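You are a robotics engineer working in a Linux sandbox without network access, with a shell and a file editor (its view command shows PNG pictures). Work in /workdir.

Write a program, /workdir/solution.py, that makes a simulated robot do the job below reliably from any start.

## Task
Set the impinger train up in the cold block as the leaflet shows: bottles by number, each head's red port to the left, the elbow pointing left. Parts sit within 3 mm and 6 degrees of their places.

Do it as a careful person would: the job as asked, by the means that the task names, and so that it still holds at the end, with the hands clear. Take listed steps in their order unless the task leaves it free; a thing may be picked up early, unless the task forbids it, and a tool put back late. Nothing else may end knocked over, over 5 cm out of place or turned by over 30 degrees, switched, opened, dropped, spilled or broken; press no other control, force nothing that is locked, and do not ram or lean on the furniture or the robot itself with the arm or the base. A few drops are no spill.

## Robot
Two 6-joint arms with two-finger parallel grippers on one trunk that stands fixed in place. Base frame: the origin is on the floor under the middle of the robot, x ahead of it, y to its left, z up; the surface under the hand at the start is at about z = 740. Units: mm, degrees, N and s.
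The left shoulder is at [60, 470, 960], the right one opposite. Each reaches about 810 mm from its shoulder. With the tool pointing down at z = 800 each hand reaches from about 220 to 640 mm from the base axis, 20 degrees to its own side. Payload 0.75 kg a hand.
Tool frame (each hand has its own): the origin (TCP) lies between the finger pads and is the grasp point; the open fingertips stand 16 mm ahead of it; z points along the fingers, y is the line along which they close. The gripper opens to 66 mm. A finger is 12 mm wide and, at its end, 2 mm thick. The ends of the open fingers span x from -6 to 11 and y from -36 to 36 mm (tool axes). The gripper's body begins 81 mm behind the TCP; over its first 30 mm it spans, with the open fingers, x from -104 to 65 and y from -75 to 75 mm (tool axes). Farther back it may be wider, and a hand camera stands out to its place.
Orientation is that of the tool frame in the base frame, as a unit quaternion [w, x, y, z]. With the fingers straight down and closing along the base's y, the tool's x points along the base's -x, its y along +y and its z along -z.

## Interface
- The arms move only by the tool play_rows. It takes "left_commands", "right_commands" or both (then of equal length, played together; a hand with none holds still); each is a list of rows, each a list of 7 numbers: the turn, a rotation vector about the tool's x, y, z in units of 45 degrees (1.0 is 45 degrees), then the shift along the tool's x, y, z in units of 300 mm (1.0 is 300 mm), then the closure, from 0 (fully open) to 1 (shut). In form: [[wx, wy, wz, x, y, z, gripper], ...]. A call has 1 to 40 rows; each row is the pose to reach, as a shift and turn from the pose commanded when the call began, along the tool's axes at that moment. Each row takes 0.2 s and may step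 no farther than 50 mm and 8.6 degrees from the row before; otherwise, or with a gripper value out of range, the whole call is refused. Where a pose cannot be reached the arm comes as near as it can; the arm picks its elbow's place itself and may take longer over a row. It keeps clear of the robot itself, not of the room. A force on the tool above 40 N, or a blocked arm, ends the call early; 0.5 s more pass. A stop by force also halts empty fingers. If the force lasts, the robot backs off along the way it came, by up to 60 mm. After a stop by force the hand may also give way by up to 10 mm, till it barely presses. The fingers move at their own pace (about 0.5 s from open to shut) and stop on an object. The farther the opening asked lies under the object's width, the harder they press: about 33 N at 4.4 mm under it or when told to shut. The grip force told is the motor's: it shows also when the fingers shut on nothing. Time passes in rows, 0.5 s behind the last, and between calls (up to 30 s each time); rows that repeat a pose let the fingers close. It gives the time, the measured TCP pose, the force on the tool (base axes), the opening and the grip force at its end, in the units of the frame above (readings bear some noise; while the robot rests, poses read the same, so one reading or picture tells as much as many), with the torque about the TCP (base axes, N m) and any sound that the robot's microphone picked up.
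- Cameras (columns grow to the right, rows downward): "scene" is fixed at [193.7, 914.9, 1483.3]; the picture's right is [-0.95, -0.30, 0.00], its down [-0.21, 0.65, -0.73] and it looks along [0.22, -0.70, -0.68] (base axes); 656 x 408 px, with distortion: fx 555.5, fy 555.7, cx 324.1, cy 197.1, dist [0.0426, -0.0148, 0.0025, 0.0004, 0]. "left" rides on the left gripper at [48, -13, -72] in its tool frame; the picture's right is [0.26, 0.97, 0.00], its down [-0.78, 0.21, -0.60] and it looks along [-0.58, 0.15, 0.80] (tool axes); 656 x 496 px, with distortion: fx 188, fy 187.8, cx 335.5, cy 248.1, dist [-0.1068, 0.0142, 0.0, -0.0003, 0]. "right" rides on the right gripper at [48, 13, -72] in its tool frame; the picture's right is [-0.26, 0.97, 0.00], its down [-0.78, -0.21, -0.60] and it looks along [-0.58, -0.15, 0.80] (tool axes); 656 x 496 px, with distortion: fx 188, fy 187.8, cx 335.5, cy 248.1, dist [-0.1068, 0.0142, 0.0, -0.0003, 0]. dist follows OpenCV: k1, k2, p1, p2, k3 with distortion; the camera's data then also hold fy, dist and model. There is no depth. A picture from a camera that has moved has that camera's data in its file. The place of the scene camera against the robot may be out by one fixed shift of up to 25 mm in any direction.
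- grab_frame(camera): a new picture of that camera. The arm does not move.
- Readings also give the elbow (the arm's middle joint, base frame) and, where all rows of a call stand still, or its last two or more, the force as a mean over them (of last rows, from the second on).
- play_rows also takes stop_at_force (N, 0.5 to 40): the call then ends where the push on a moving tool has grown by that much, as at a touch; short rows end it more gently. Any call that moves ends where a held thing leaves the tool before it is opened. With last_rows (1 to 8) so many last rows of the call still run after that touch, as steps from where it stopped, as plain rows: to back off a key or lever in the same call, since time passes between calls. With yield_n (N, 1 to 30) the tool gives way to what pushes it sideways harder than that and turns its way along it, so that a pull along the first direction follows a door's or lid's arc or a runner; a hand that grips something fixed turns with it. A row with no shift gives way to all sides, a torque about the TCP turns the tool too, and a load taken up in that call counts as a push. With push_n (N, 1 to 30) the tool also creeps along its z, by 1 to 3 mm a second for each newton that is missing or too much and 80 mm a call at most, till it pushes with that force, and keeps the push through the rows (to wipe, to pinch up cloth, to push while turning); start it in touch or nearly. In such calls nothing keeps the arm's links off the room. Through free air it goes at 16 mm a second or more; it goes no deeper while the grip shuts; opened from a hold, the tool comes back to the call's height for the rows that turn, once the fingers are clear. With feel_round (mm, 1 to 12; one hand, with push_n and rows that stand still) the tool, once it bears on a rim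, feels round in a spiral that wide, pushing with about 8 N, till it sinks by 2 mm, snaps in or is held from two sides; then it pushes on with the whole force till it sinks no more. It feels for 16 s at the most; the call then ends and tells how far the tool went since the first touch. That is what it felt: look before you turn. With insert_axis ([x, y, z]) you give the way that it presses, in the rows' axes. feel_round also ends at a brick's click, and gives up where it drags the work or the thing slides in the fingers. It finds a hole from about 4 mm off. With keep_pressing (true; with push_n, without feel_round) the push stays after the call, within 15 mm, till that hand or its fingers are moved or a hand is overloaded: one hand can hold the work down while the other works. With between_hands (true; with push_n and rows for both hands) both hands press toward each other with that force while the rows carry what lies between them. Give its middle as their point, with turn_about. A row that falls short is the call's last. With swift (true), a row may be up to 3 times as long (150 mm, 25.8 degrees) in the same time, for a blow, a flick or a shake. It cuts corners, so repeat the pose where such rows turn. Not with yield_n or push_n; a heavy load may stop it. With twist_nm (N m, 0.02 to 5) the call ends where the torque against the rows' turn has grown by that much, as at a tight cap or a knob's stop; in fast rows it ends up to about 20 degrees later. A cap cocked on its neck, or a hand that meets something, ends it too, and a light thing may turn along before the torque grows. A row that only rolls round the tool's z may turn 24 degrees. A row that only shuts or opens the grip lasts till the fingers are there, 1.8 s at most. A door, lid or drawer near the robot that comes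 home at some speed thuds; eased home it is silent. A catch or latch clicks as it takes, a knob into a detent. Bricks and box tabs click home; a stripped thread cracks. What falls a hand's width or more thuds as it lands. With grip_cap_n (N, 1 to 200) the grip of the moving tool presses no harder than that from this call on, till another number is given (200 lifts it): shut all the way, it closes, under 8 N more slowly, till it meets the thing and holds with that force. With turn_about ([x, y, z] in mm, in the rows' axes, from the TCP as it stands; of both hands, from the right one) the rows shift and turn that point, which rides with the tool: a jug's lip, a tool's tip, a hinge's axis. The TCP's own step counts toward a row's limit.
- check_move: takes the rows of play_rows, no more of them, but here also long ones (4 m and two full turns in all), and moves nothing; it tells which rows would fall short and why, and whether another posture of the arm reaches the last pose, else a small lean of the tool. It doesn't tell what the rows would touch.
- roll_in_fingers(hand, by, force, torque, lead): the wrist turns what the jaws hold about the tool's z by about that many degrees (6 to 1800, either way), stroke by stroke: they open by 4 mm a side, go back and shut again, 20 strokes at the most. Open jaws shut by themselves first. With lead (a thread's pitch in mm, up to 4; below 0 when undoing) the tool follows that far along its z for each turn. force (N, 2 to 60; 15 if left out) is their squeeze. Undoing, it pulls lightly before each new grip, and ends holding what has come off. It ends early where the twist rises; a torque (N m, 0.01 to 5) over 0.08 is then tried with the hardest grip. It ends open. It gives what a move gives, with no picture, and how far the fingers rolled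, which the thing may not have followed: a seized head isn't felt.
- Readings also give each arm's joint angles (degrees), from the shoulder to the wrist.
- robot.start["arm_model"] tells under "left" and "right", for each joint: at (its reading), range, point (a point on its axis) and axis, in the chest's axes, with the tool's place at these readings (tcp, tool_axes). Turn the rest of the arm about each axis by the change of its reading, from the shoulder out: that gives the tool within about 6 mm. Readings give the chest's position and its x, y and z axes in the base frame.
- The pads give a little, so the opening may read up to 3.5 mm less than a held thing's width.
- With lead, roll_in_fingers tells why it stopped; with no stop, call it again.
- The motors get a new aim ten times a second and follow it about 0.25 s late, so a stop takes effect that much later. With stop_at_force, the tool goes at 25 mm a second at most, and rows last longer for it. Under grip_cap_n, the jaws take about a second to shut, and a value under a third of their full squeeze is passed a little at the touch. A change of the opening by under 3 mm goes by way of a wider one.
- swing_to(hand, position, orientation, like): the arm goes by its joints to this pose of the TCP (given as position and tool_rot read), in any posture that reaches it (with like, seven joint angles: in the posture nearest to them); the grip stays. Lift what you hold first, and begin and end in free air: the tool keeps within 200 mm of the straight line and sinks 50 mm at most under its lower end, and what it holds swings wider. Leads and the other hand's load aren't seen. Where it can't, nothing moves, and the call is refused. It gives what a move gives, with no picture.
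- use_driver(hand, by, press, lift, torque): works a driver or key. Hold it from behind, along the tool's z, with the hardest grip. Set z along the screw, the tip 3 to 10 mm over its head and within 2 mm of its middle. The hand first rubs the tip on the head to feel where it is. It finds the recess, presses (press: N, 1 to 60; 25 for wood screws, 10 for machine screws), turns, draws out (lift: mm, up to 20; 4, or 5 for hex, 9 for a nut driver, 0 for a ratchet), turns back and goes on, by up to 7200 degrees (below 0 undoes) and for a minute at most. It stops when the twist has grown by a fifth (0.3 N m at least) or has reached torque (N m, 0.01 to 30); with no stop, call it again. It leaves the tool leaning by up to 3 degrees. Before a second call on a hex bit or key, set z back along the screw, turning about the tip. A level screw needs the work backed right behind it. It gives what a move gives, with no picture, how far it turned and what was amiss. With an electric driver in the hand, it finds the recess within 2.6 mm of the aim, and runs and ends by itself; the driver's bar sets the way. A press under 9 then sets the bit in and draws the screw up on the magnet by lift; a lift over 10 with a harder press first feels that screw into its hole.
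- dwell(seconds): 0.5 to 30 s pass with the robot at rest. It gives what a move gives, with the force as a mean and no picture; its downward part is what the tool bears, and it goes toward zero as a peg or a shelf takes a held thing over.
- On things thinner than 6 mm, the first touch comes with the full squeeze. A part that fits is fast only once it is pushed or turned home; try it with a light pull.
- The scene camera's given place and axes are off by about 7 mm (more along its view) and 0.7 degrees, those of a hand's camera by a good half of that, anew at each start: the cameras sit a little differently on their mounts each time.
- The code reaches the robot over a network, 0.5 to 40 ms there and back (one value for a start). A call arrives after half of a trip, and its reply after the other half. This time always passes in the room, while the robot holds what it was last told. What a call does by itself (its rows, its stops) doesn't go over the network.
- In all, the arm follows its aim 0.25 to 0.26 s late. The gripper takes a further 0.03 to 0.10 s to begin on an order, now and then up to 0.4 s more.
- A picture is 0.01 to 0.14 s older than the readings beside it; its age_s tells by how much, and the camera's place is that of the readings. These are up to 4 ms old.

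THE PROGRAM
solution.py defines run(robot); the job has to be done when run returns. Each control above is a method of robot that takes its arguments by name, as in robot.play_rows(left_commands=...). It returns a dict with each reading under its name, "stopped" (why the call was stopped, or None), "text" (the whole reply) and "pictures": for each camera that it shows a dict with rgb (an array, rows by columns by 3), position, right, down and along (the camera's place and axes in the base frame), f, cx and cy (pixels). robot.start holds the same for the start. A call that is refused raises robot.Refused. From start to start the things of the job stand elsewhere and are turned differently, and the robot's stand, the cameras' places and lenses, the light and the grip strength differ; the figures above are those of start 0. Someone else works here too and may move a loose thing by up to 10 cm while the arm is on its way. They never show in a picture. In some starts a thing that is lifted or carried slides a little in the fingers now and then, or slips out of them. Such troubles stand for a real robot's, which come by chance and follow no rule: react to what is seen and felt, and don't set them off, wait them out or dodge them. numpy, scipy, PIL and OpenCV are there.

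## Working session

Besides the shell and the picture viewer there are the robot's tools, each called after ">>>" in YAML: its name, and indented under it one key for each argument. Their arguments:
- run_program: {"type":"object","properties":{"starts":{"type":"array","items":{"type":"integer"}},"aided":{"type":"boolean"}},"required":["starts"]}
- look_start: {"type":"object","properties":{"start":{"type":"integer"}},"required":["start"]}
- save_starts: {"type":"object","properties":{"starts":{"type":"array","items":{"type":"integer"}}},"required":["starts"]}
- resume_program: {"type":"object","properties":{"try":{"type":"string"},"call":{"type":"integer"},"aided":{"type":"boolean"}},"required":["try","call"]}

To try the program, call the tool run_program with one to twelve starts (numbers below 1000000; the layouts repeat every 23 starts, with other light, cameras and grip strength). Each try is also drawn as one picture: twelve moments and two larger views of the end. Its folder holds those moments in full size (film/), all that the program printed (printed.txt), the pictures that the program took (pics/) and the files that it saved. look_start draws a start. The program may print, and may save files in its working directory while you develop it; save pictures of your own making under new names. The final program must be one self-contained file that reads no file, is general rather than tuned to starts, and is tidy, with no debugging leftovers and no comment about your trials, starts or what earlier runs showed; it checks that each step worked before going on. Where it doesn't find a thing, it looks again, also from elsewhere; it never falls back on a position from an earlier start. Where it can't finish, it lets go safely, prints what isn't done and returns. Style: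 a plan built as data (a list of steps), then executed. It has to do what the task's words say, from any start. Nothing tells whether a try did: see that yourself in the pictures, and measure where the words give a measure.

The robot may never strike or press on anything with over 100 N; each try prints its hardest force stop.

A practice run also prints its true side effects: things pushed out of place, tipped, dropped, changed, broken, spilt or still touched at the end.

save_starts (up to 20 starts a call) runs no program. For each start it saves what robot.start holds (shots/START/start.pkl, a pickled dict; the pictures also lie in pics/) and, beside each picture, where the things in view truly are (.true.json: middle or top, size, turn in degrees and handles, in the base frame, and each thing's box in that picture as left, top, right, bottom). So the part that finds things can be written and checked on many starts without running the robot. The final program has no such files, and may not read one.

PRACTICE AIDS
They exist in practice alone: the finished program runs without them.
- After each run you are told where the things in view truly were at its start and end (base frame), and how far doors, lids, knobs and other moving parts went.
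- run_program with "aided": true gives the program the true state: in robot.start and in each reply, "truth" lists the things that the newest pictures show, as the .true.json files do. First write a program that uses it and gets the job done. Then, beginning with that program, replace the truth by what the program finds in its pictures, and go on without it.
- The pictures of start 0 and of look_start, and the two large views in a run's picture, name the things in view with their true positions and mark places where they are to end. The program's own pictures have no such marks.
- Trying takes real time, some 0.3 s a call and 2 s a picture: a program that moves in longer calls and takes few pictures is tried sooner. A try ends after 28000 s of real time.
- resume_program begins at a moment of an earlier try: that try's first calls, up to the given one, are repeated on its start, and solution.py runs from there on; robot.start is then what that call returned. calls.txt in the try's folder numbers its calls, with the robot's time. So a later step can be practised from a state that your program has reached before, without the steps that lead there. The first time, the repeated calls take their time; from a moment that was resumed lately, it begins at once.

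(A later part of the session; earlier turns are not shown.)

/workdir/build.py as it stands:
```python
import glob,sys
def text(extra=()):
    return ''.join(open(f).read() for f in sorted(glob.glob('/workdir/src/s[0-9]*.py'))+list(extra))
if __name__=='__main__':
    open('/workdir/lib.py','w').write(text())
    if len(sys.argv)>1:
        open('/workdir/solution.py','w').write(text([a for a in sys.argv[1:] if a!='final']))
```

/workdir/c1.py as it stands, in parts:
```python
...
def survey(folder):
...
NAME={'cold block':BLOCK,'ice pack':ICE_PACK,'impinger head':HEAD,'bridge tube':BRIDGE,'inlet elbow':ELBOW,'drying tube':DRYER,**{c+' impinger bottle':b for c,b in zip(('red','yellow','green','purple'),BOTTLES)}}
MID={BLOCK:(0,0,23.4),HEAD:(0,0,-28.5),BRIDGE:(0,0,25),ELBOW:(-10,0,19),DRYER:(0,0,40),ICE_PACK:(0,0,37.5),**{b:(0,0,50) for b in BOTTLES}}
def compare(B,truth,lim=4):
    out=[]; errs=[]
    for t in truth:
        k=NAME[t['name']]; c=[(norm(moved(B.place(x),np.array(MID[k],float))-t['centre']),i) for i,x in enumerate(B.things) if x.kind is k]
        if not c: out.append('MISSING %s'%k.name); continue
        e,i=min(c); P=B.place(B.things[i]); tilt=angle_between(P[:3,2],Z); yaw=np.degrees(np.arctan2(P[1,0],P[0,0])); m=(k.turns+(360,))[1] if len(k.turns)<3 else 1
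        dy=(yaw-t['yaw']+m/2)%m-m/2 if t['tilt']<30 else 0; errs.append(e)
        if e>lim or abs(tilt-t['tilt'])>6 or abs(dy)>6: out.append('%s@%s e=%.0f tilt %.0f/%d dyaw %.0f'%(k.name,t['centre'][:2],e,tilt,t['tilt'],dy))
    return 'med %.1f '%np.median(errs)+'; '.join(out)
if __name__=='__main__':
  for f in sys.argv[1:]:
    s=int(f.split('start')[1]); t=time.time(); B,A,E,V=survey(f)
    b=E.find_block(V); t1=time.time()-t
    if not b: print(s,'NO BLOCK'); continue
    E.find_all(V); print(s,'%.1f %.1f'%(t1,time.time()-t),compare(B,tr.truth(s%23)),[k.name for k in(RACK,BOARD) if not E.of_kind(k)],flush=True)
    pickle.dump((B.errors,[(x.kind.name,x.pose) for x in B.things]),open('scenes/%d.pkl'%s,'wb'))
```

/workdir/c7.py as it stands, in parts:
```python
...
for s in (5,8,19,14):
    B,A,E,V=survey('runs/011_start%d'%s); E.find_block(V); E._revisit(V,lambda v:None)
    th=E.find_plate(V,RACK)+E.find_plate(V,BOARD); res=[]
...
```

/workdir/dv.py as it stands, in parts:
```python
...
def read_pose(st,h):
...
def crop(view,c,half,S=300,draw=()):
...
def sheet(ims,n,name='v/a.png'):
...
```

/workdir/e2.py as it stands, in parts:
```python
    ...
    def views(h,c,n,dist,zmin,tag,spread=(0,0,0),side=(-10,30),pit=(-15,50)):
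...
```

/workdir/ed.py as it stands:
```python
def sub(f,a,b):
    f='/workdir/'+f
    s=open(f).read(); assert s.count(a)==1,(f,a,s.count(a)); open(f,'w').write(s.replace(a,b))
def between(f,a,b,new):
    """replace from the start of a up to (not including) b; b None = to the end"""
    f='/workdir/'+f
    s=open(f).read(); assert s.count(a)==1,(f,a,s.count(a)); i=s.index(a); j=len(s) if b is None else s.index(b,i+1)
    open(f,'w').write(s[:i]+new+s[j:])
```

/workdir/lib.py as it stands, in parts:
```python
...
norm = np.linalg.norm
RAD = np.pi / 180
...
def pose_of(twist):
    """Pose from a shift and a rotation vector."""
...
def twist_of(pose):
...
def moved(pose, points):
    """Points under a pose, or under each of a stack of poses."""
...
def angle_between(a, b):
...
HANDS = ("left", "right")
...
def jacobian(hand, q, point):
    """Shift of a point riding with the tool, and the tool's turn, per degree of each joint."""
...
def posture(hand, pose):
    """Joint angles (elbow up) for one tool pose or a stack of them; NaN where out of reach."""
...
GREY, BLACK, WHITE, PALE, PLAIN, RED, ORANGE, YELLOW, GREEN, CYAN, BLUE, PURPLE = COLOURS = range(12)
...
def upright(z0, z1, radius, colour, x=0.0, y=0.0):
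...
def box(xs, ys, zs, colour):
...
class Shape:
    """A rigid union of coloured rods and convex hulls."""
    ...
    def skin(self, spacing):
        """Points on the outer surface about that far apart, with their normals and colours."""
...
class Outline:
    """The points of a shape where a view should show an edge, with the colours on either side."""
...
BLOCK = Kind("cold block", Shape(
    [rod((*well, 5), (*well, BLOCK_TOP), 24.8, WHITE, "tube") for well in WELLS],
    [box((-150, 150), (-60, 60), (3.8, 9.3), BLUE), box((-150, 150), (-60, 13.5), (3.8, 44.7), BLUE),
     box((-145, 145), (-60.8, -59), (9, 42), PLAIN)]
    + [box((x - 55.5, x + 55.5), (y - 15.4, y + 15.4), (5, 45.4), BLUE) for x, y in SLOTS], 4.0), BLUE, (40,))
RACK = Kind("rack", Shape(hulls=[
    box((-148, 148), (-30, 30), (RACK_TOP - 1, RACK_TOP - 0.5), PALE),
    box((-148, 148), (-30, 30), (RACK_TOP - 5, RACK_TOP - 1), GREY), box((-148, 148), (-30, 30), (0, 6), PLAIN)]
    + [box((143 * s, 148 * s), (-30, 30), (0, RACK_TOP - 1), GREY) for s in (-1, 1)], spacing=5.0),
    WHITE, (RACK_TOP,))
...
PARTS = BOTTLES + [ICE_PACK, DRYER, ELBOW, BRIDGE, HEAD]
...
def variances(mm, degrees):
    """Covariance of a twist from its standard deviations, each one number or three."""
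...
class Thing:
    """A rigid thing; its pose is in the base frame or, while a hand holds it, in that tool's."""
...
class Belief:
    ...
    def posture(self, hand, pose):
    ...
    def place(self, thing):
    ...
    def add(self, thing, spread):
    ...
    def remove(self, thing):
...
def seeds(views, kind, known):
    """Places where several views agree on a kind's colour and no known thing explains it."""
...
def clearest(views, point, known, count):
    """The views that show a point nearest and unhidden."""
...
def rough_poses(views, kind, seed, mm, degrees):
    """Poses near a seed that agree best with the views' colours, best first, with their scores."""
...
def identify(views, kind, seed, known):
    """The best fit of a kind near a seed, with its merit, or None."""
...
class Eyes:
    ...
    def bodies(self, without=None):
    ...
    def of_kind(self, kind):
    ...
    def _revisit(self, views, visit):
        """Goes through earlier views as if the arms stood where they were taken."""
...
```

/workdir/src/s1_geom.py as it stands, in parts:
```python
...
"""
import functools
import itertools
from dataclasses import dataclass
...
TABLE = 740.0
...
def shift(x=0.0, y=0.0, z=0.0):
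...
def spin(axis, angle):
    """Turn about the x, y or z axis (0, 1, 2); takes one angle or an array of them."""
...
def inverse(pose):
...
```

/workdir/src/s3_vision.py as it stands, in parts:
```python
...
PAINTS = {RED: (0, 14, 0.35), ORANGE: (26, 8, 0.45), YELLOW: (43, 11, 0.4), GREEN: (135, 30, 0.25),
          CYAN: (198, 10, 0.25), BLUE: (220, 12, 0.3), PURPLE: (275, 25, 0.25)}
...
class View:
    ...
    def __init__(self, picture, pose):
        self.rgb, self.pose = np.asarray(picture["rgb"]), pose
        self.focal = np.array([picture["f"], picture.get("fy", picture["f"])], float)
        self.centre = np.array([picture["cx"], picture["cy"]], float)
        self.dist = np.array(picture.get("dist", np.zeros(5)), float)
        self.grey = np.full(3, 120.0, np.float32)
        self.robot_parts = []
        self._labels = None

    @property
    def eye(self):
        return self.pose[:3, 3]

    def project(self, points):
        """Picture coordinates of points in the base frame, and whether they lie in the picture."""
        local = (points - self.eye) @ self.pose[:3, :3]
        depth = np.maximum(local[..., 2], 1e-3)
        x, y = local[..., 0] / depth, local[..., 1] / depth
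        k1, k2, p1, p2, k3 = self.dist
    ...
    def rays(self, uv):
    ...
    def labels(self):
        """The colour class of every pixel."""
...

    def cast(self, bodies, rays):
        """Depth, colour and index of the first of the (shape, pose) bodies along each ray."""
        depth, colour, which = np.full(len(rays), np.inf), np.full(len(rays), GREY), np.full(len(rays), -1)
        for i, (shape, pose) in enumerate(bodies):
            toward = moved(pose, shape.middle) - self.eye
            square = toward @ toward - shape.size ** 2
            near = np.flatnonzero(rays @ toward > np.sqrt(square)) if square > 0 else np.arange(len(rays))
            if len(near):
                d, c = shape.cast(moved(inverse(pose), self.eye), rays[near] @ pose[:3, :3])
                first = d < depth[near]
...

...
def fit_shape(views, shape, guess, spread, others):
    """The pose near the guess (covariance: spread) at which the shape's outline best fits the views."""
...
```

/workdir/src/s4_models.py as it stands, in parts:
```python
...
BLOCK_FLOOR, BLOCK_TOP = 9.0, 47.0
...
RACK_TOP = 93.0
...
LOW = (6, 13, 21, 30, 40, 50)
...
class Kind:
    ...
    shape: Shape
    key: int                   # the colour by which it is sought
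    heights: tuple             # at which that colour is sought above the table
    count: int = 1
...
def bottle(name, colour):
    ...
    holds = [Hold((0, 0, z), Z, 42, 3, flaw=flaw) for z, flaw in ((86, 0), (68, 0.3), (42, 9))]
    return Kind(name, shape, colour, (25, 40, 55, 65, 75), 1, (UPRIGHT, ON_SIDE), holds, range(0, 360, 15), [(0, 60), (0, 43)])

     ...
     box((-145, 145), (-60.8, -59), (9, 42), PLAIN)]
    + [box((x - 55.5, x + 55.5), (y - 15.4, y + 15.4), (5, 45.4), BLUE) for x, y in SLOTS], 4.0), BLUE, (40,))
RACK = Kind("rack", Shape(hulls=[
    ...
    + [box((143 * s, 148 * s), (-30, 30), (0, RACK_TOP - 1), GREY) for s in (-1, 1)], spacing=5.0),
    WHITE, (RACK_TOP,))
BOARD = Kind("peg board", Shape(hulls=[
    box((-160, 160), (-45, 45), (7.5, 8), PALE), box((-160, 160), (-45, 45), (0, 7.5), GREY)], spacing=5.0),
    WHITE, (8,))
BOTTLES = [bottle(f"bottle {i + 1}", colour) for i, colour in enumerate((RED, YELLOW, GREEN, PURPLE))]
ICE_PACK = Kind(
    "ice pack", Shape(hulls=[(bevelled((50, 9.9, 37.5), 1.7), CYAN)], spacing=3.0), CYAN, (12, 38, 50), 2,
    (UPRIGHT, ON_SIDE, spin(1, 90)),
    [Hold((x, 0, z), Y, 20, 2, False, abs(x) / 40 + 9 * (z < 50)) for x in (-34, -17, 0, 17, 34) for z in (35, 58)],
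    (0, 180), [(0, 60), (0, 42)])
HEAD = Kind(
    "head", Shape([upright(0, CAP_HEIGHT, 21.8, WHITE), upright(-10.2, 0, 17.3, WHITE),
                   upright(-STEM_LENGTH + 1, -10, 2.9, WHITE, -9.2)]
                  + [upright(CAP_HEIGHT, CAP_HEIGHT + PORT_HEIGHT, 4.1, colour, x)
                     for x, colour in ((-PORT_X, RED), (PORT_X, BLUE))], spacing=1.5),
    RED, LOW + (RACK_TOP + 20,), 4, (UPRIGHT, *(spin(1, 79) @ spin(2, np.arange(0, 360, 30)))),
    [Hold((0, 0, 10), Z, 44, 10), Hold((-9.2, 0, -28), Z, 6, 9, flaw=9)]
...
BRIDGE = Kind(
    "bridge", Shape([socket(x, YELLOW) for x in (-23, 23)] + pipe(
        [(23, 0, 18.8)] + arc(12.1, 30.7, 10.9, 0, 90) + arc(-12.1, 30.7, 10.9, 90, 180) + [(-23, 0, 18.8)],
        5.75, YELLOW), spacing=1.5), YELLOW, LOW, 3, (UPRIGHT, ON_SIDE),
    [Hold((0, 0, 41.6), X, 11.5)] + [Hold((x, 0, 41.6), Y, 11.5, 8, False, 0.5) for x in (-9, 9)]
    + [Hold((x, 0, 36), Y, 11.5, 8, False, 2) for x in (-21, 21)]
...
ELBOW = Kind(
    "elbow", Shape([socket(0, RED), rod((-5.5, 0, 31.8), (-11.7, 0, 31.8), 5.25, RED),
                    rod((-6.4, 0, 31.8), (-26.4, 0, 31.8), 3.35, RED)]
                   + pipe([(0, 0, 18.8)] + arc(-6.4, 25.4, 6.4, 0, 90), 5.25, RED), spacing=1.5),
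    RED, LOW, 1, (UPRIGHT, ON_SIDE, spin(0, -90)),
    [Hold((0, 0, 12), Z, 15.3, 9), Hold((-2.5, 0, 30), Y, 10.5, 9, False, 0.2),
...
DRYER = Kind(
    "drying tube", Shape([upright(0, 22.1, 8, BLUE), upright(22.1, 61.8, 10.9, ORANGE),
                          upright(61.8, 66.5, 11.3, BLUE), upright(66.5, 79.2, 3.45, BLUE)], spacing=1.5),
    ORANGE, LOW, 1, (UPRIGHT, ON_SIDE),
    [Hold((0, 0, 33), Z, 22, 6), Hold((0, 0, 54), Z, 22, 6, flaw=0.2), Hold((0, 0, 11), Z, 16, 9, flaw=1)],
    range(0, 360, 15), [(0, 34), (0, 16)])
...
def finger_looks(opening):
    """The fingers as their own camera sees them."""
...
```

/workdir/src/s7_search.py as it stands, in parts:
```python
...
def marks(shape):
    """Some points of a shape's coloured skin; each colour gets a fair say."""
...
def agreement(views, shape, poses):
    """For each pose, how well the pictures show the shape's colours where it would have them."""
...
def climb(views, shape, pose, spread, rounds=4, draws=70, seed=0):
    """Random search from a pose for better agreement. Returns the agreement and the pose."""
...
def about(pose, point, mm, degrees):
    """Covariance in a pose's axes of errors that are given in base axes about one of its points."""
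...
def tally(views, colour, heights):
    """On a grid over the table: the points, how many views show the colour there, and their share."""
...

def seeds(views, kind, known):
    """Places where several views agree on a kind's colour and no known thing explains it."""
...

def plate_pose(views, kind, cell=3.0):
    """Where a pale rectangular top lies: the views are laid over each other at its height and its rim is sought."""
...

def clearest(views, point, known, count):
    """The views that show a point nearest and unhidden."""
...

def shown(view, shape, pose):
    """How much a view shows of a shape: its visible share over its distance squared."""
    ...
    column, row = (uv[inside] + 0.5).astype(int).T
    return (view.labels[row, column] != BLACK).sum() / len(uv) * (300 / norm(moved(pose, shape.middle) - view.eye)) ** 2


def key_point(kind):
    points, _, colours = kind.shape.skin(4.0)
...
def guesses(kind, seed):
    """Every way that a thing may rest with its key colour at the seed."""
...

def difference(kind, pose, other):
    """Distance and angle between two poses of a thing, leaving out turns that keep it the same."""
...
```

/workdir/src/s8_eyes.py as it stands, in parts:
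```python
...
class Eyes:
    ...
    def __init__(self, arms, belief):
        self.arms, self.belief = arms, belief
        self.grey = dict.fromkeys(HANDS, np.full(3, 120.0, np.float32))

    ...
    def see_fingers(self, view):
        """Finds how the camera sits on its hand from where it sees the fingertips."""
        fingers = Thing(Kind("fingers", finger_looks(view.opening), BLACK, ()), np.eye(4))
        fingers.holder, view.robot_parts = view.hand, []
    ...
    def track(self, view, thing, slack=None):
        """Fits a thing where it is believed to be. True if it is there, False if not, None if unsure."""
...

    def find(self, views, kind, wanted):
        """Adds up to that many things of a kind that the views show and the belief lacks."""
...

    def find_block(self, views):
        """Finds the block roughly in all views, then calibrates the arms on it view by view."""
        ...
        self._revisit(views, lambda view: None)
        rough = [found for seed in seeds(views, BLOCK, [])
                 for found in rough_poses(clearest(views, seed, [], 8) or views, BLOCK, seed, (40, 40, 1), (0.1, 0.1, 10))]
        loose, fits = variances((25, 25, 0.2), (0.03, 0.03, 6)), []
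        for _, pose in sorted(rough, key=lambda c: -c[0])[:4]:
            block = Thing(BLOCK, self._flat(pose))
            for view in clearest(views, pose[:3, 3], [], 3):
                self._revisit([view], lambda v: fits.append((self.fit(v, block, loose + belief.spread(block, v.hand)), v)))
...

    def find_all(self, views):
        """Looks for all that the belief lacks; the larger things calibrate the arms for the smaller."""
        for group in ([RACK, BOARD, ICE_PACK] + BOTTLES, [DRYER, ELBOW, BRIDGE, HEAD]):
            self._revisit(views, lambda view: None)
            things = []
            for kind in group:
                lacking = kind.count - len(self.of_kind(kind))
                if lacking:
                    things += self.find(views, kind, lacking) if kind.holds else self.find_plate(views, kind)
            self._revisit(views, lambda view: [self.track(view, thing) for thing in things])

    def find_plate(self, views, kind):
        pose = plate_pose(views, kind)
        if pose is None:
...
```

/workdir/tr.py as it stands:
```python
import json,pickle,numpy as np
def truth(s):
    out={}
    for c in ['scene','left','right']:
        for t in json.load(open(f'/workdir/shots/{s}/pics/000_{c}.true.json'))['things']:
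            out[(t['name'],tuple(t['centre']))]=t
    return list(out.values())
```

View /workdir/v/a.png

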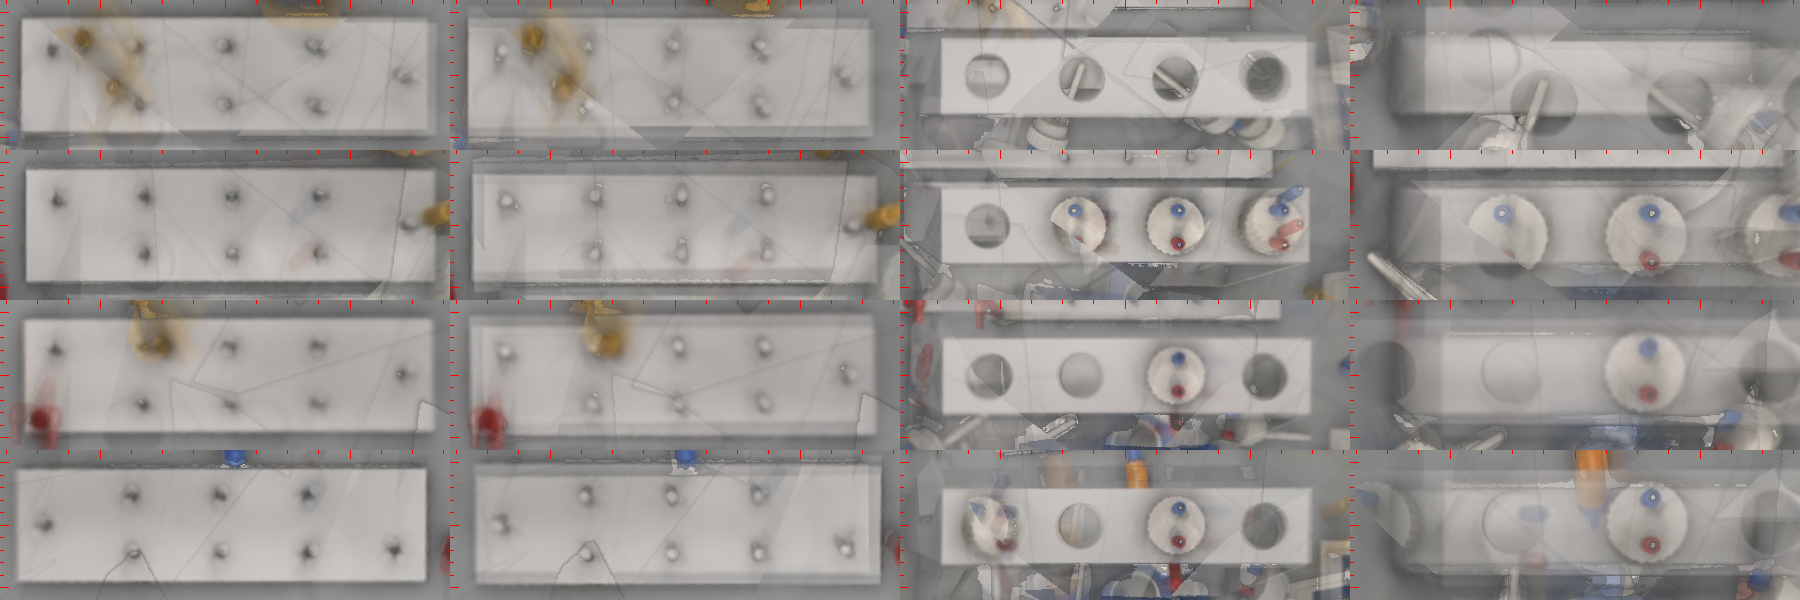

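```bash
cd /workdir && export OMP_NUM_THREADS=1 && python - <<'E'
from ed import *
between('src/s4_models.py','BOARD = Kind(','BOTTLES = ','''PEGS = [(x, y) for x in (-70, 0, 70) for y in (-23, 23)] + [(140 * s, y * s) for s in (-1, 1) for y in (0, 20)]
BOARD = Kind("peg board", Shape(
    [upright(8, 21, 4, PLAIN, *peg) for peg in PEGS],
    [box((-165, 165), (-45, 45), (7.5, 8), PALE), box((-165, 165), (-45, 45), (0, 7.5), GREY)], 5.0), WHITE, (8,))
''')
between('c1.py','def compare(','if __name__','''def compare(B,truth,lim=4):
    out=[]; pairs=[]
    for t in truth:
        k=NAME[t['name']]; c=[(norm(moved(B.place(x),np.array(MID[k],float))-t['centre']),i) for i,x in enumerate(B.things) if x.kind is k]
        if not c or min(c)[0]>35: out.append('MISSING %s@%s tilt %d'%(k.name,t['centre'],t['tilt'])); continue
        P=B.place(B.things[min(c)[1]]); pairs.append((t,k,P,moved(P,np.array(MID[k],float))-t['centre']))
    D=np.array([p[3] for p in pairs]); C=np.array([p[0]['centre'] for p in pairs]); off=np.median(D,0)
    for t,k,P,d in pairs:
        tilt=angle_between(P[:3,2],Z); yaw=np.degrees(np.arctan2(P[1,0],P[0,0])); m=(k.turns+(360,))[1] if len(k.turns)<3 else 1
        dy=(yaw-t['yaw']+m/2)%m-m/2 if t['tilt']<30 else 0; e=norm(d-off)
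        if e>lim or abs(tilt-t['tilt'])>6 or abs(dy)>6: out.append('%s@%s e=%.0f tilt %.0f/%d dyaw %.0f'%(k.name,t['centre'][:2],e,tilt,t['tilt'],dy))
    return 'off %s med %.1f n=%d '%(off.round(),np.median(norm(D-off,axis=1)),len(B.things))+'; '.join(out)
''')
sub('c1.py','lim=4','lim=6')
E
python build.py; cat > all1.sh <<'E'
export OMP_NUM_THREADS=1
(python c1.py runs/011_start{0,2,4,5,7,8} > /tmp/a.txt 2>&1 & python c1.py runs/011_start{9,13,14,15,19,22} > /tmp/b.txt 2>&1; wait); cat /tmp/a.txt /tmp/b.txt | cut -c1-420
E
bash all1.sh
```

```text
0 3.3 15.7 off [-2.  0.  1.] med 1.8 n=18  []
2 2.9 14.8 off [3. 1. 1.] med 2.1 n=15 MISSING bottle 1@[277.0, 315.0, 790.0] tilt 0; MISSING head@[569.0, -4.0, 756.0] tilt 79; MISSING bridge@[574.0, -221.0, 773.0] tilt 0; elbow@[330.0, -143.0] e=4 tilt 91/82 dyaw 0 []
4 3.1 15.0 off [ 5. -0.  1.] med 1.4 n=17 MISSING head@[402.0, -76.0, 754.0] tilt 76; head@[510.0, -160.0] e=6 tilt 1/0 dyaw -1 []
5 2.6 14.1 off [ 6. -2.  0.] med 3.8 n=16 MISSING head@[561.0, -80.0, 761.0] tilt 88; MISSING head@[609.0, -63.0, 758.0] tilt 83; drying tube@[628.0, -350.0] e=6 tilt 0/0 dyaw 0; ice pack@[597.0, 485.0] e=7 tilt 0/0 dyaw -0 []
7 3.2 16.4 off [2. 1. 0.] med 1.7 n=17 MISSING bottle 3@[280.0, 370.0, 790.0] tilt 0 []
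8 3.5 16.2 off [ 1. -2.  1.] med 1.5 n=18  []
9 2.9 14.0 off [ 1. -2.  0.] med 2.4 n=18  []
13 3.3 13.6 off [-7.  1.  1.] med 1.3 n=18  []
14 2.8 14.0 off [6. 5. 0.] med 2.0 n=17 MISSING head@[651.0, -189.0, 763.0] tilt 92 []
15 3.0 15.1 off [2. 3. 1.] med 2.2 n=18  []
19 3.2 16.7 off [-2.  3.  0.] med 2.0 n=17 MISSING head@[627.0, -206.0, 756.0] tilt 79; elbow@[325.0, -326.0] e=1 tilt 6/0 dyaw -3 []
22 3.2 15.7 off [3. 2. 1.] med 3.1 n=18 bottle 1@[345.0, 364.0] e=6 tilt 0/0 dyaw 0 []
```

```bash
cd /workdir && export OMP_NUM_THREADS=1 && cat > c4.py <<'E'
from c1 import *
KN={k.name:k for k in PARTS+[BLOCK,RACK,BOARD]}
def load(s):
    B,A,E,V=survey('runs/011_start%d'%s); err,th=pickle.load(open('scenes/%d.pkl'%s,'rb'))
    B.errors=err
    for n,p in th: B.add(Thing(KN[n],p),variances(1,1))
    E._revisit(V,lambda v:None); return B,A,E,V
if __name__=='__main__':
  ims=[]
  for s in map(int,sys.argv[1:]):
    B,A,E,V=load(s); known=E.bodies()
    for t in tr.truth(s%23):
        k=NAME[t['name']]; c=np.array(t['centre'])
        if min([norm(moved(x.pose,np.array(MID[k],float))-c) for x in E.of_kind(k)]+[99])<35: continue
        print(s,k.name,c,t['tilt'])
        for seed in seeds(V,k,known):
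            if norm((seed-c)[:2])>75: continue
            cl=clearest(V,seed,known,4); r=identify(cl,k,seed,known) if cl else None
            print('  seed',seed.round(),[V.index(v) for v in cl],'rough %.2f'%rough_poses(cl,k,seed,(7,7,3),(5,5,7))[0][0] if cl else '', r and ('%.2f %.2f %d'%(r[0],r[1].support,r[1].expected),moved(r[1].pose,np.array(MID[k])).round()))
        ims+=[crop(v,c,80,200) for v in (clearest(V,c,known,4)*4+V)[:4]]
  sheet(ims,8)
E
python c4.py 2 4 5 7 14 19
```

```text
2 bottle 1 [277. 315. 790.] 0
  seed [255. 315. 802.] [2, 5, 6] rough 0.13 ('0.93 0.86 202', array([279., 317., 793.]))
2 head [569.  -4. 756.] 79
2 bridge [ 574. -221.  773.] 0
  seed [ 585. -225.  780.] [9, 7, 8] rough 0.56 ('0.93 0.65 444', array([ 582., -221.,  770.]))
4 head [402. -76. 754.] 76
  seed [ 405. -125.  768.] [1, 0, 11, 2] rough -0.12 None
5 head [561. -80. 761.] 88
5 head [609. -63. 758.] 83
7 bottle 3 [280. 370. 790.] 0
  seed [255. 370. 803.] [2, 5, 6] rough -0.06 None
14 head [ 651. -189.  763.] 92
  seed [ 610. -190.  758.] [9, 0, 1, 8] rough 0.30 ('0.57 0.42 908', array([ 656., -197.,  755.]))
19 head [ 627. -206.  756.] 79
  seed [ 580. -195.  762.] [9, 8, 7] rough 0.32 ('0.54 0.38 495', array([ 623., -215.,  758.]))
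```

View /workdir/v/a.png

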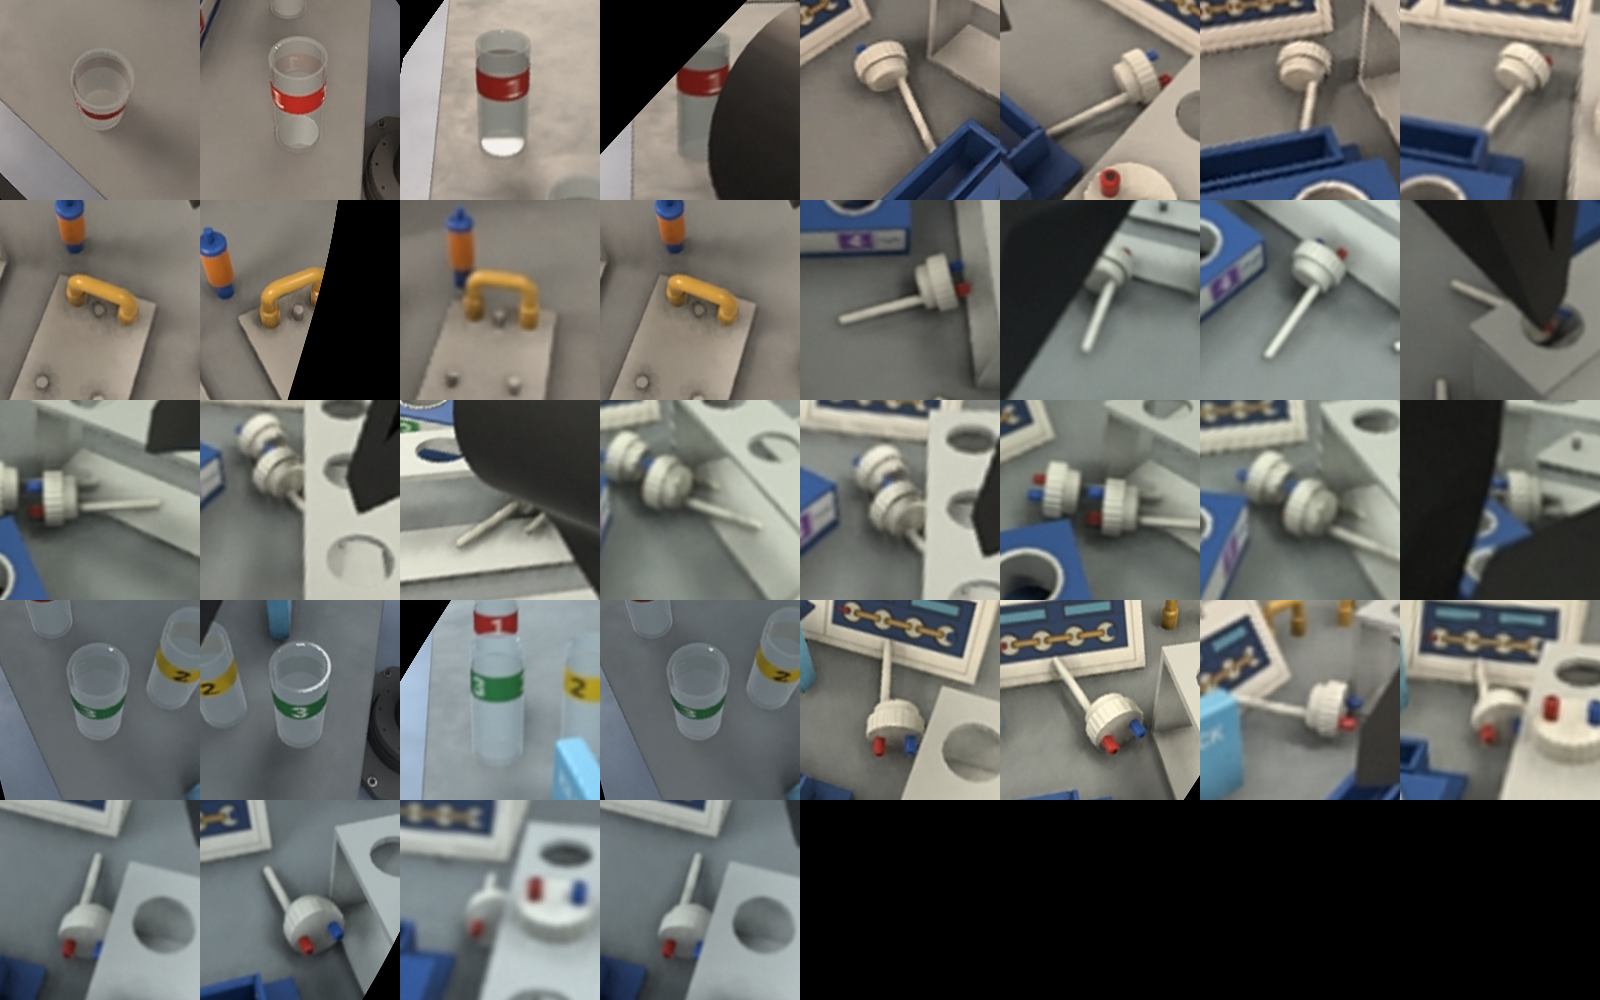

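```bash
cd /workdir && export OMP_NUM_THREADS=1 && python - <<'E'
from ed import *
sub('src/s1_geom.py','import functools\n','import copy\nimport functools\n')
sub('src/s3_vision.py','''    def cast(self, bodies, rays):
        """Depth, colour and index''','''    def without(self, bodies):
        """A copy in which the pixels that the given bodies explain are black, which says nothing."""
        height, width = self.labels.shape
        uv = np.stack(np.meshgrid(np.arange(1.5, width, 4), np.arange(1.5, height, 4)), -1)
        _, colour, which = (part.reshape(uv.shape[:2]) for part in self.cast(bodies, self.rays(uv)))

        def spread_out(mask, size=1):
            mask = cv2.dilate(mask.astype(np.uint8), np.ones((size, size), np.uint8))
            return cv2.resize(mask, (width, height), interpolation=cv2.INTER_NEAREST) > 0

        explained = spread_out(which >= 0) & (self.labels == GREY)
        explained |= spread_out((which >= 0) & (colour < RED)) & (self.labels == WHITE)
        for paint in PAINTS:
            explained |= spread_out(colour == paint, 3) & (self.labels == paint)
        rest = copy.copy(self)
        rest._labels = np.where(explained, BLACK, self.labels).astype(np.uint8)
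        return rest

    def cast(self, bodies, rays):
        """Depth, colour and index''')
between('src/s7_search.py','def seeds(','def plate_pose(','''def seeds(views, kind, colour):
    """Places where several views agree on one of a kind's colours."""
    points, _, colours = kind.shape.skin(4.0)
    blur = points[colours == colour].std(0).max() / 8 + 0.7
    grid, votes, share = tally(views, colour, kind.heights)
    weight = np.where(votes >= min(2, len(views)), share ** 3, 0)
    flat = cv2.GaussianBlur(weight.max(2), (0, 0), blur)
    peaks = np.argwhere((flat >= cv2.dilate(flat, np.ones((5, 5), np.uint8))) & (flat > 0.004))
    found = []
    for i, j in sorted(peaks, key=lambda p: -flat[tuple(p)]):
        levels = weight[max(i - 2, 0):i + 3, max(j - 2, 0):j + 3].sum((0, 1)) ** 2 + 1e-9
        seed = np.r_[grid[i, j, 0, :2], grid[i, j, :, 2] @ levels / levels.sum()]
        if len(found) < 3 + 3 * kind.count and all(norm(seed - other) > 15 for other in found):
            found.append(seed)
    return found


''')
between('src/s7_search.py','def clearest(','def shown(','''def clearest(views, point, count):
    """The views that show a point nearest and unhidden."""
    def distance(view):
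        uv, inside = view.project(point + 10 * np.vstack([np.eye(3), -np.eye(3), np.zeros((2, 3))]))
        column, row = (uv[inside] + 0.5).astype(int).T
        return norm(point - view.eye) / (((view.labels[row, column] != BLACK).sum() / 8) ** 2 + 0.01)
    ranked = sorted((distance(view), i) for i, view in enumerate(views))
    return [views[i] for far, i in ranked[:count] if far < 1100]


''')
between('src/s7_search.py','def key_point(','def difference(','''def guesses(kind, colour, seed):
    """Every way that a thing may rest with that colour at the seed; and that colour's points on it."""
    points, _, colours = kind.shape.skin(4.0)
    key = points[colours == colour].mean(0)
    poses = []
    for rest in kind.rests:
        upright_and_alike = rest[2, 2] > 0.99 and len(kind.turns) > 1
        headings = np.arange(0, kind.turns[1] if upright_and_alike else 360, 15)
        pose = spin(2, headings) @ rest
        pose[:, :2, 3] = seed[:2] - (pose[:, :3, :3] @ key)[:, :2]
        pose[:, 2, 3] = TABLE - (points @ rest[2, :3]).min()
        poses.append(pose)
        above = seed[2] - moved(pose[0], key)[2]
        if kind.holds and 5 < above < (200 if rest[2, 2] > 0.99 else BLOCK_TOP + 10):
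            poses.append(shift(z=above) @ pose)
    return np.concatenate(poses), points[colours == colour]


def rough_poses(views, kind, colour, seed, height, degrees):
    """Poses near a seed that agree best with the views' colours: score, pose and spread, best first."""
    poses, patch = guesses(kind, colour, seed)
    mm, found = 4 + 0.6 * patch.std(0).max(), []
    for pose in poses[np.argsort(-agreement(views, kind.shape, poses))]:
        if len(found) < 6 and all(difference(kind, pose, other)[1] > 35 for other in found):
            found.append(pose)
    spreads = [about(pose, patch.mean(0), (mm, mm, height), degrees) for pose in found]
    return sorted(((*climb(views, kind.shape, p, s), s) for p, s in zip(found, spreads)), key=lambda c: -c[0])


def identify(views, kind, colour, seed, known):
    """The best fit of a kind near a seed, with its merit, or None."""
    rough, best = rough_poses(views, kind, colour, seed, 4, (6, 6, 8)), None
    for score, pose, spread in rough[:3]:
        if score > max(0.1, 0.7 * rough[0][0]):
            score, pose = climb(views, kind.shape, pose, spread / 3, 5, 90)
            fit = fit_shape(views, kind.shape, pose, spread / 6, known)
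            if fit and 0.3 < fit.support < 0.75:
                fit = fit_shape(views, kind.shape, fit.pose, spread / 6, known)
            if fit and (best is None or fit.support + score / 2 > best[0]):
                best = fit.support + score / 2, fit
    return best


''')
between('src/s8_eyes.py','    def find(','    def find_block(','''    def find(self, views, kind):
        """Adds the things of a kind that the belief lacks and that the views show beyond the known ones."""
        known, found, things = self.bodies(), [], []
        for colour in kind.keys:
            for seed in seeds(views, kind, colour):
                clear = clearest(views, seed, 4)
                taken = any(kind.shape.distance(moved(inverse(f.pose), seed[None])) < 8 for _, f in found if f.support > 0.7)
                result = identify(clear, kind, colour, seed, known) if clear and not taken else None
                if result and result[1].support > 0.55 and result[1].expected > 40:
                    found.append(result)
                elif result:
                    self.suspects.append((result[0], kind, seed))
            if sum(fit.support > 0.7 for _, fit in found) >= self.lacking(kind):
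                break
        for _, fit in sorted(found, key=lambda f: -f[0]):
            points = moved(fit.pose, marks(kind.shape)[0])
            inside = [(shape.distance(moved(inverse(pose), points)) < -1).mean() for shape, pose in self.bodies()]
            if self.lacking(kind) and max(inside, default=0) < 0.15:
                things.append(Thing(kind, fit.pose))
                self.belief.add(things[-1], about(fit.pose, kind.shape.middle, 3, min(6, 200 / kind.shape.size)))
        return things

    def lacking(self, kind):
        return kind.count - len(self.of_kind(kind))

''')
sub('src/s8_eyes.py','''        self.grey = dict''','''        self.suspects = []
        self.grey = dict''')
sub('src/s8_eyes.py','''        rough = [found for seed in seeds(views, BLOCK, [])
                 for found in rough_poses(clearest(views, seed, [], 8) or views, BLOCK, seed, (40, 40, 1), (0.1, 0.1, 10))]''','''        rough = [found for seed in seeds(views, BLOCK, BLUE)
                 for found in rough_poses(clearest(views, seed, 8) or views, BLOCK, BLUE, seed, 1, (0.1, 0.1, 10))]''')
sub('src/s8_eyes.py','for _, pose in sorted(rough','for _, pose, _ in sorted(rough')
sub('src/s8_eyes.py','clearest(views, pose[:3, 3], [], 3)','clearest(views, pose[:3, 3], 3)')
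between('src/s8_eyes.py','    def find_all(','    def find_plate(','''    def find_all(self, views):
        """Looks for all that the belief lacks; the larger things calibrate the arms for the smaller."""
        self.suspects = []
        for group in ([RACK, BOARD, ICE_PACK] + BOTTLES, [DRYER, ELBOW, BRIDGE], [HEAD]):
            kinds, things, rest = [kind for kind in group if self.lacking(kind)], [], []
            if kinds:
                self._revisit(views, lambda view: rest.append(view.without(self.bodies())))
            for kind in kinds:
                things += self.find(rest, kind) if kind.holds else self.find_plate(views, kind)
            if things:
                self._revisit(views, lambda view: [self.track(view, thing) for thing in things])

''')
s=open('src/s4_models.py').read()
s=s.replace("    key: int                   # the colour by which it is sought\n    heights: tuple             # at which that colour is sought above the table","    keys: tuple                # the colours by which it is sought\n    heights: tuple             # at which they are sought above the table")
s=s.replace("Kind(name, shape, colour, (25","Kind(name, shape, (colour,), (25").replace("4.0), BLUE, (40,))","4.0), (BLUE,), (40,))").replace("    WHITE, (RACK_TOP,))","    (), (RACK_TOP,))").replace("5.0), WHITE, (8,))","5.0), (), (8,))")
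s=s.replace("CYAN, (12, 38, 50)","(CYAN,), (12, 38, 50)").replace("    RED, LOW + (RACK","    (RED, BLUE), LOW + (RACK").replace("YELLOW, LOW, 3","(YELLOW,), LOW, 3").replace("    RED, LOW, 1","    (RED,), LOW, 1").replace("    ORANGE, LOW, 1","    (ORANGE,), LOW, 1")
s=s.replace("*(spin(1, 79) @ spin(2, np.arange(0, 360, 30)))","*(spin(1, 82) @ spin(2, np.arange(0, 360, 30)))")
open('src/s4_models.py','w').write(s)
sub('src/s8_eyes.py','finger_looks(view.opening), BLACK, ())','finger_looks(view.opening), (), ())')
E
python build.py; bash all1.sh
```

```text
0 3.9 21.7 off [-2. -0.  1.] med 1.8 n=18  []
2 3.6 22.3 off [4. 1. 1.] med 1.2 n=17 MISSING head@[569.0, -4.0, 756.0] tilt 79 []
4 3.5 16.1 off [ 5. -1.  1.] med 1.0 n=18  []
5 3.0 20.2 off [ 6. -2. -0.] med 3.3 n=15 MISSING head@[561.0, -80.0, 761.0] tilt 88; MISSING head@[609.0, -63.0, 758.0] tilt 83; MISSING ice pack@[642.0, 342.0, 777.0] tilt 0; bridge@[718.0, -282.0] e=3 tilt 7/0 dyaw -1; ice pack@[597.0, 485.0] e=7 tilt 0/0 dyaw -0 []
7 2.7 15.9 off [1. 1. 0.] med 2.1 n=18  []
8 3.0 18.0 off [ 1. -3.  1.] med 1.6 n=17 MISSING head@[439.0, -229.0, 804.0] tilt 0 []
9 3.4 24.4 off [ 2. -2.  1.] med 2.6 n=18 MISSING head@[547.0, -272.0, 804.0] tilt 0 []
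13 3.8 15.9 off [-7.  1.  0.] med 1.2 n=18  []
14 3.2 19.9 off [6. 4. 0.] med 2.2 n=18  []
15 3.2 18.7 off [3. 3. 1.] med 2.6 n=18  []
19 2.9 15.6 off [-1.  3.  1.] med 1.7 n=18 elbow@[325.0, -326.0] e=1 tilt 7/0 dyaw -3 []
22 2.9 16.0 off [2. 3. 1.] med 3.1 n=18  []
```

```bash
cd /workdir && export OMP_NUM_THREADS=1 && cat > c4.py <<'E'
from c1 import *
KN={k.name:k for k in PARTS+[BLOCK,RACK,BOARD]}
def load(s):
    B,A,E,V=survey('runs/011_start%d'%s); err,th=pickle.load(open('scenes/%d.pkl'%s,'rb'))
    B.errors=err
    for n,p in th: B.add(Thing(KN[n],p),variances(1,1))
    E._revisit(V,lambda v:None); return B,A,E,V
if __name__=='__main__':
  ims=[]
  for s in map(int,sys.argv[1:]):
    B,A,E,V=load(s); known=E.bodies(); T=tr.truth(s%23); R=[v.without(known) for v in V]
    for x in B.things:
        if x.kind in MID:
            c=moved(x.pose,np.array(MID[x.kind],float))
            if min(norm(c-t['centre']) for t in T if NAME[t['name']] is x.kind)>35:
                print(s,'FALSE',x.kind.name,twist_of(x.pose)); ims+=[crop(v,c,80,200,[(moved(x.pose,Outline(v,x.kind.shape,x.pose,[]).points),(0,255,0))]) for v in (clearest(V,c,4)*4+V)[:4]]
    for t in T:
        k=NAME[t['name']]; c=np.array(t['centre'])
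        if min([norm(moved(x.pose,np.array(MID[k],float))-c) for x in E.of_kind(k)]+[99])<35: continue
        print(s,k.name,c,t['tilt'])
        for col in k.keys:
          for seed in seeds(R,k,col):
            if norm((seed-c)[:2])>75: continue
            cl=clearest(R,seed,4); r=identify(cl,k,col,seed,known) if cl else None
            print('  seed',col,seed.round(),[R.index(v) for v in cl],'rough %.2f'%rough_poses(cl,k,col,seed,4,(6,6,8))[0][0] if cl else '', r and ('%.2f %.2f %d'%(r[0],r[1].support,r[1].expected),moved(r[1].pose,np.array(MID[k])).round()))
        ims+=[crop(v,c,80,200) for v in (clearest(R,c,4)*4+V)[:4]]
  sheet(ims,8)
E
python c4.py 2 5 8 9
```

```text
2 head [569.  -4. 756.] 79
  seed 10 [595.  30. 853.] [1, 7, 0, 6] rough -0.11 None
  seed 10 [595. -15. 853.] [7, 1, 6, 0] rough -0.23 None
5 head [561. -80. 761.] 88
5 head [609. -63. 758.] 83
  seed 10 [645. -10. 853.] [1, 7, 6, 0] rough -0.08 None
5 ice pack [642. 342. 777.] 0
  seed 9 [660. 335. 775.] [3, 4, 0, 7] rough 0.58 ('1.27 0.96 461', array([653., 339., 779.]))
8 head [ 439. -229.  804.] 0
  seed 5 [ 440. -220.  853.] []  None
  seed 10 [ 440. -245.  853.] []  None
9 head [ 547. -272.  804.] 0
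  seed 5 [ 545. -265.  853.] [5] rough 0.02 None
  seed 10 [ 545. -290.  853.] [5] rough 0.28 None
```

View /workdir/v/a.png

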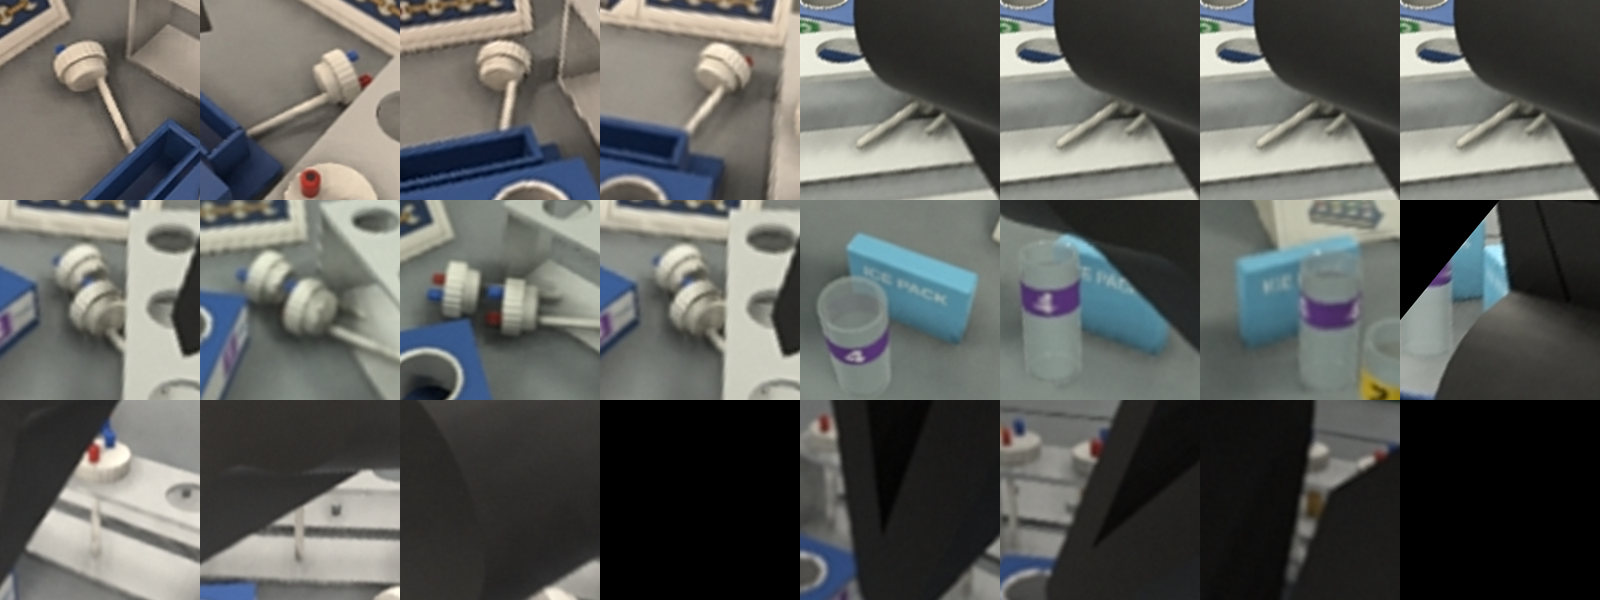

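```bash
cd /workdir && export OMP_NUM_THREADS=1 && python - <<'E'
from ed import *
between('src/s7_search.py','def clearest(','def shown(','''def clearest(views, point, count, colour=None):
    """The views that show a point nearest and unhidden, above all those that have the colour there."""
    around = np.array(list(itertools.product((-5, 0, 5), repeat=3)))

    def distance(view):
        uv, inside = view.project(point + np.vstack([around, 3 * around]))
        column, row = (uv[inside] + 0.5).astype(int).T
        clear = (~view.dark[row, column]).sum() / len(uv) * (1 if colour in view.labels[row, column] else 0.7)
        return norm(point - view.eye) / (clear ** 2 + 0.01)
    ranked = sorted((distance(view), i) for i, view in enumerate(views))
    return [views[i] for far, i in ranked[:count] if far < 1800]


''')
sub('src/s7_search.py','''    return (view.labels[row, column] != BLACK).sum() / len(uv) * (300''','''    return (~view.dark[row, column]).sum() / len(uv) * (300''')
between('src/s3_vision.py','''    @property
    def labels(self):''','    def without(','''    @functools.cached_property
    def labels(self):
        """The colour class of every pixel."""
        smooth = cv2.GaussianBlur(self.rgb, (0, 0), 0.6).astype(np.float32) / self.grey
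        hue, saturation, value = cv2.split(cv2.cvtColor(smooth, cv2.COLOR_RGB2HSV))
        labels = np.where(value < 0.55, BLACK, np.where(value > 1.22, WHITE, GREY)).astype(np.uint8)
        for colour, (centre, tolerance, least) in PAINTS.items():
            near = np.abs((hue - centre + 180) % 360 - 180) <= tolerance
            labels[near & (saturation > least) & (saturation * value > 0.14)] = colour
        return labels

    @functools.cached_property
    def dark(self):
        return self.labels == BLACK

''')
sub('src/s3_vision.py','        self._labels = None\n','')
sub('src/s3_vision.py','rest._labels = np.where(explained, BLACK, self.labels).astype(np.uint8)','rest.labels, rest.dark = np.where(explained, BLACK, self.labels).astype(np.uint8), self.dark')
sub('src/s8_eyes.py','clearest(views, seed, 4)','clearest(views, seed, 4, colour)')
sub('src/s8_eyes.py','''            inside = [(shape.distance(moved(inverse(pose), points)) < -1).mean() for shape, pose in self.bodies()]''','''            inside = [(shape.distance(moved(inverse(pose), points)) < (1 if shape is kind.shape else -2)).mean()
                      for shape, pose in self.bodies()]''')
sub('c4.py','clearest(R,seed,4)','clearest(R,seed,4,col)')
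E
python build.py; bash all1.sh
```

```text
0 3.3 17.6 off [-2. -0.  1.] med 1.7 n=18  []
2 3.5 24.8 off [4. 1. 1.] med 1.2 n=17 MISSING head@[569.0, -4.0, 756.0] tilt 79 []
4 3.4 25.1 off [ 5. -0.  1.] med 1.0 n=18  []
5 3.6 26.1 off [ 7. -2.  0.] med 3.6 n=16 MISSING head@[561.0, -80.0, 761.0] tilt 88; MISSING head@[609.0, -63.0, 758.0] tilt 83; drying tube@[628.0, -350.0] e=6 tilt 0/0 dyaw 0; ice pack@[597.0, 485.0] e=6 tilt 0/0 dyaw -0 []
7 3.0 19.4 off [1. 1. 0.] med 1.9 n=18  []
8 3.4 18.8 off [ 1. -2.  1.] med 1.4 n=18  []
9 2.8 22.1 off [ 2. -3.  0.] med 2.4 n=18  []
13 3.8 16.5 off [-7.  1.  1.] med 1.3 n=18  []
14 3.2 26.8 off [6. 5. 0.] med 2.2 n=18  []
15 3.7 19.9 off [2. 3. 1.] med 2.4 n=18  []
19 3.3 24.1 off [-1.  2.  1.] med 1.6 n=18 elbow@[325.0, -326.0] e=1 tilt 7/0 dyaw -3 []
22 3.1 23.7 off [2. 2. 1.] med 3.1 n=18  []
```

```bash
cd /workdir && export OMP_NUM_THREADS=1
cat > k1.py <<'E'
from dv import *
rows=[]
for f in glob.glob('runs/011_*/log.pkl')+glob.glob('runs/010_*/log.pkl')+glob.glob('runs/009_*/log.pkl'):
    cmd={}
    for e in pickle.load(open(f,'rb')):
        name,k,r=e[:3]
        if not isinstance(r,dict) or 'refused' in r or not isinstance(k,dict): continue
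        hs=[]
        if name=='swing_to':
            h=k['hand']; cmd[h]=read_pose({h+'_position':k['position'],h+'_tool_rot':k['orientation']},h); hs=[h]
        if name=='play_rows':
            for h in HANDS:
                if k.get(h+'_commands') and h in cmd:
                    x=np.array(k[h+'_commands'][-1]); cmd[h]=cmd[h]@pose_of(np.r_[x[3:6]*300,x[:3]*45]); hs.append(h)
                    if r.get('stopped') or 'out of reach' in r.get('text','') or len(k)>1: del cmd[h]; hs.remove(h)
        for h in hs:
            T=read_pose(r,h); q=posture(h,T); qc=posture(h,cmd[h]); J=jacobian(h,q,T[:3,3])
            tau=(J[:3].T@np.array(r[h+'_contact_force']))/RAD/1000+J[3:].T@np.array(r[h+'_wrist_torque'])
            rows.append(np.r_[q-qc,tau,'011' in f])
R=np.array(rows); R=R[~np.isnan(R).any(1)]; print(len(R))
for j in range(6):
    for m in (R[:,12]==1,R[:,12]==0):
        p=np.polyfit(R[m,j],R[m,6+j],1); print(j,'Nm/deg %.3f off %.2f'%tuple(p),'res %.3f'%np.std(R[m,6+j]-np.polyval(p,R[m,j])),'range',np.percentile(R[m,j],[0,50,100]),end=' | ')
    print()
E
python k1.py
```

```text
Traceback (most recent call last):
  File "/workdir/k1.py", line 6, in <module>
    name,k,r=e[:3]
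             ~^^^^
KeyError: slice(None, 3, None)
```

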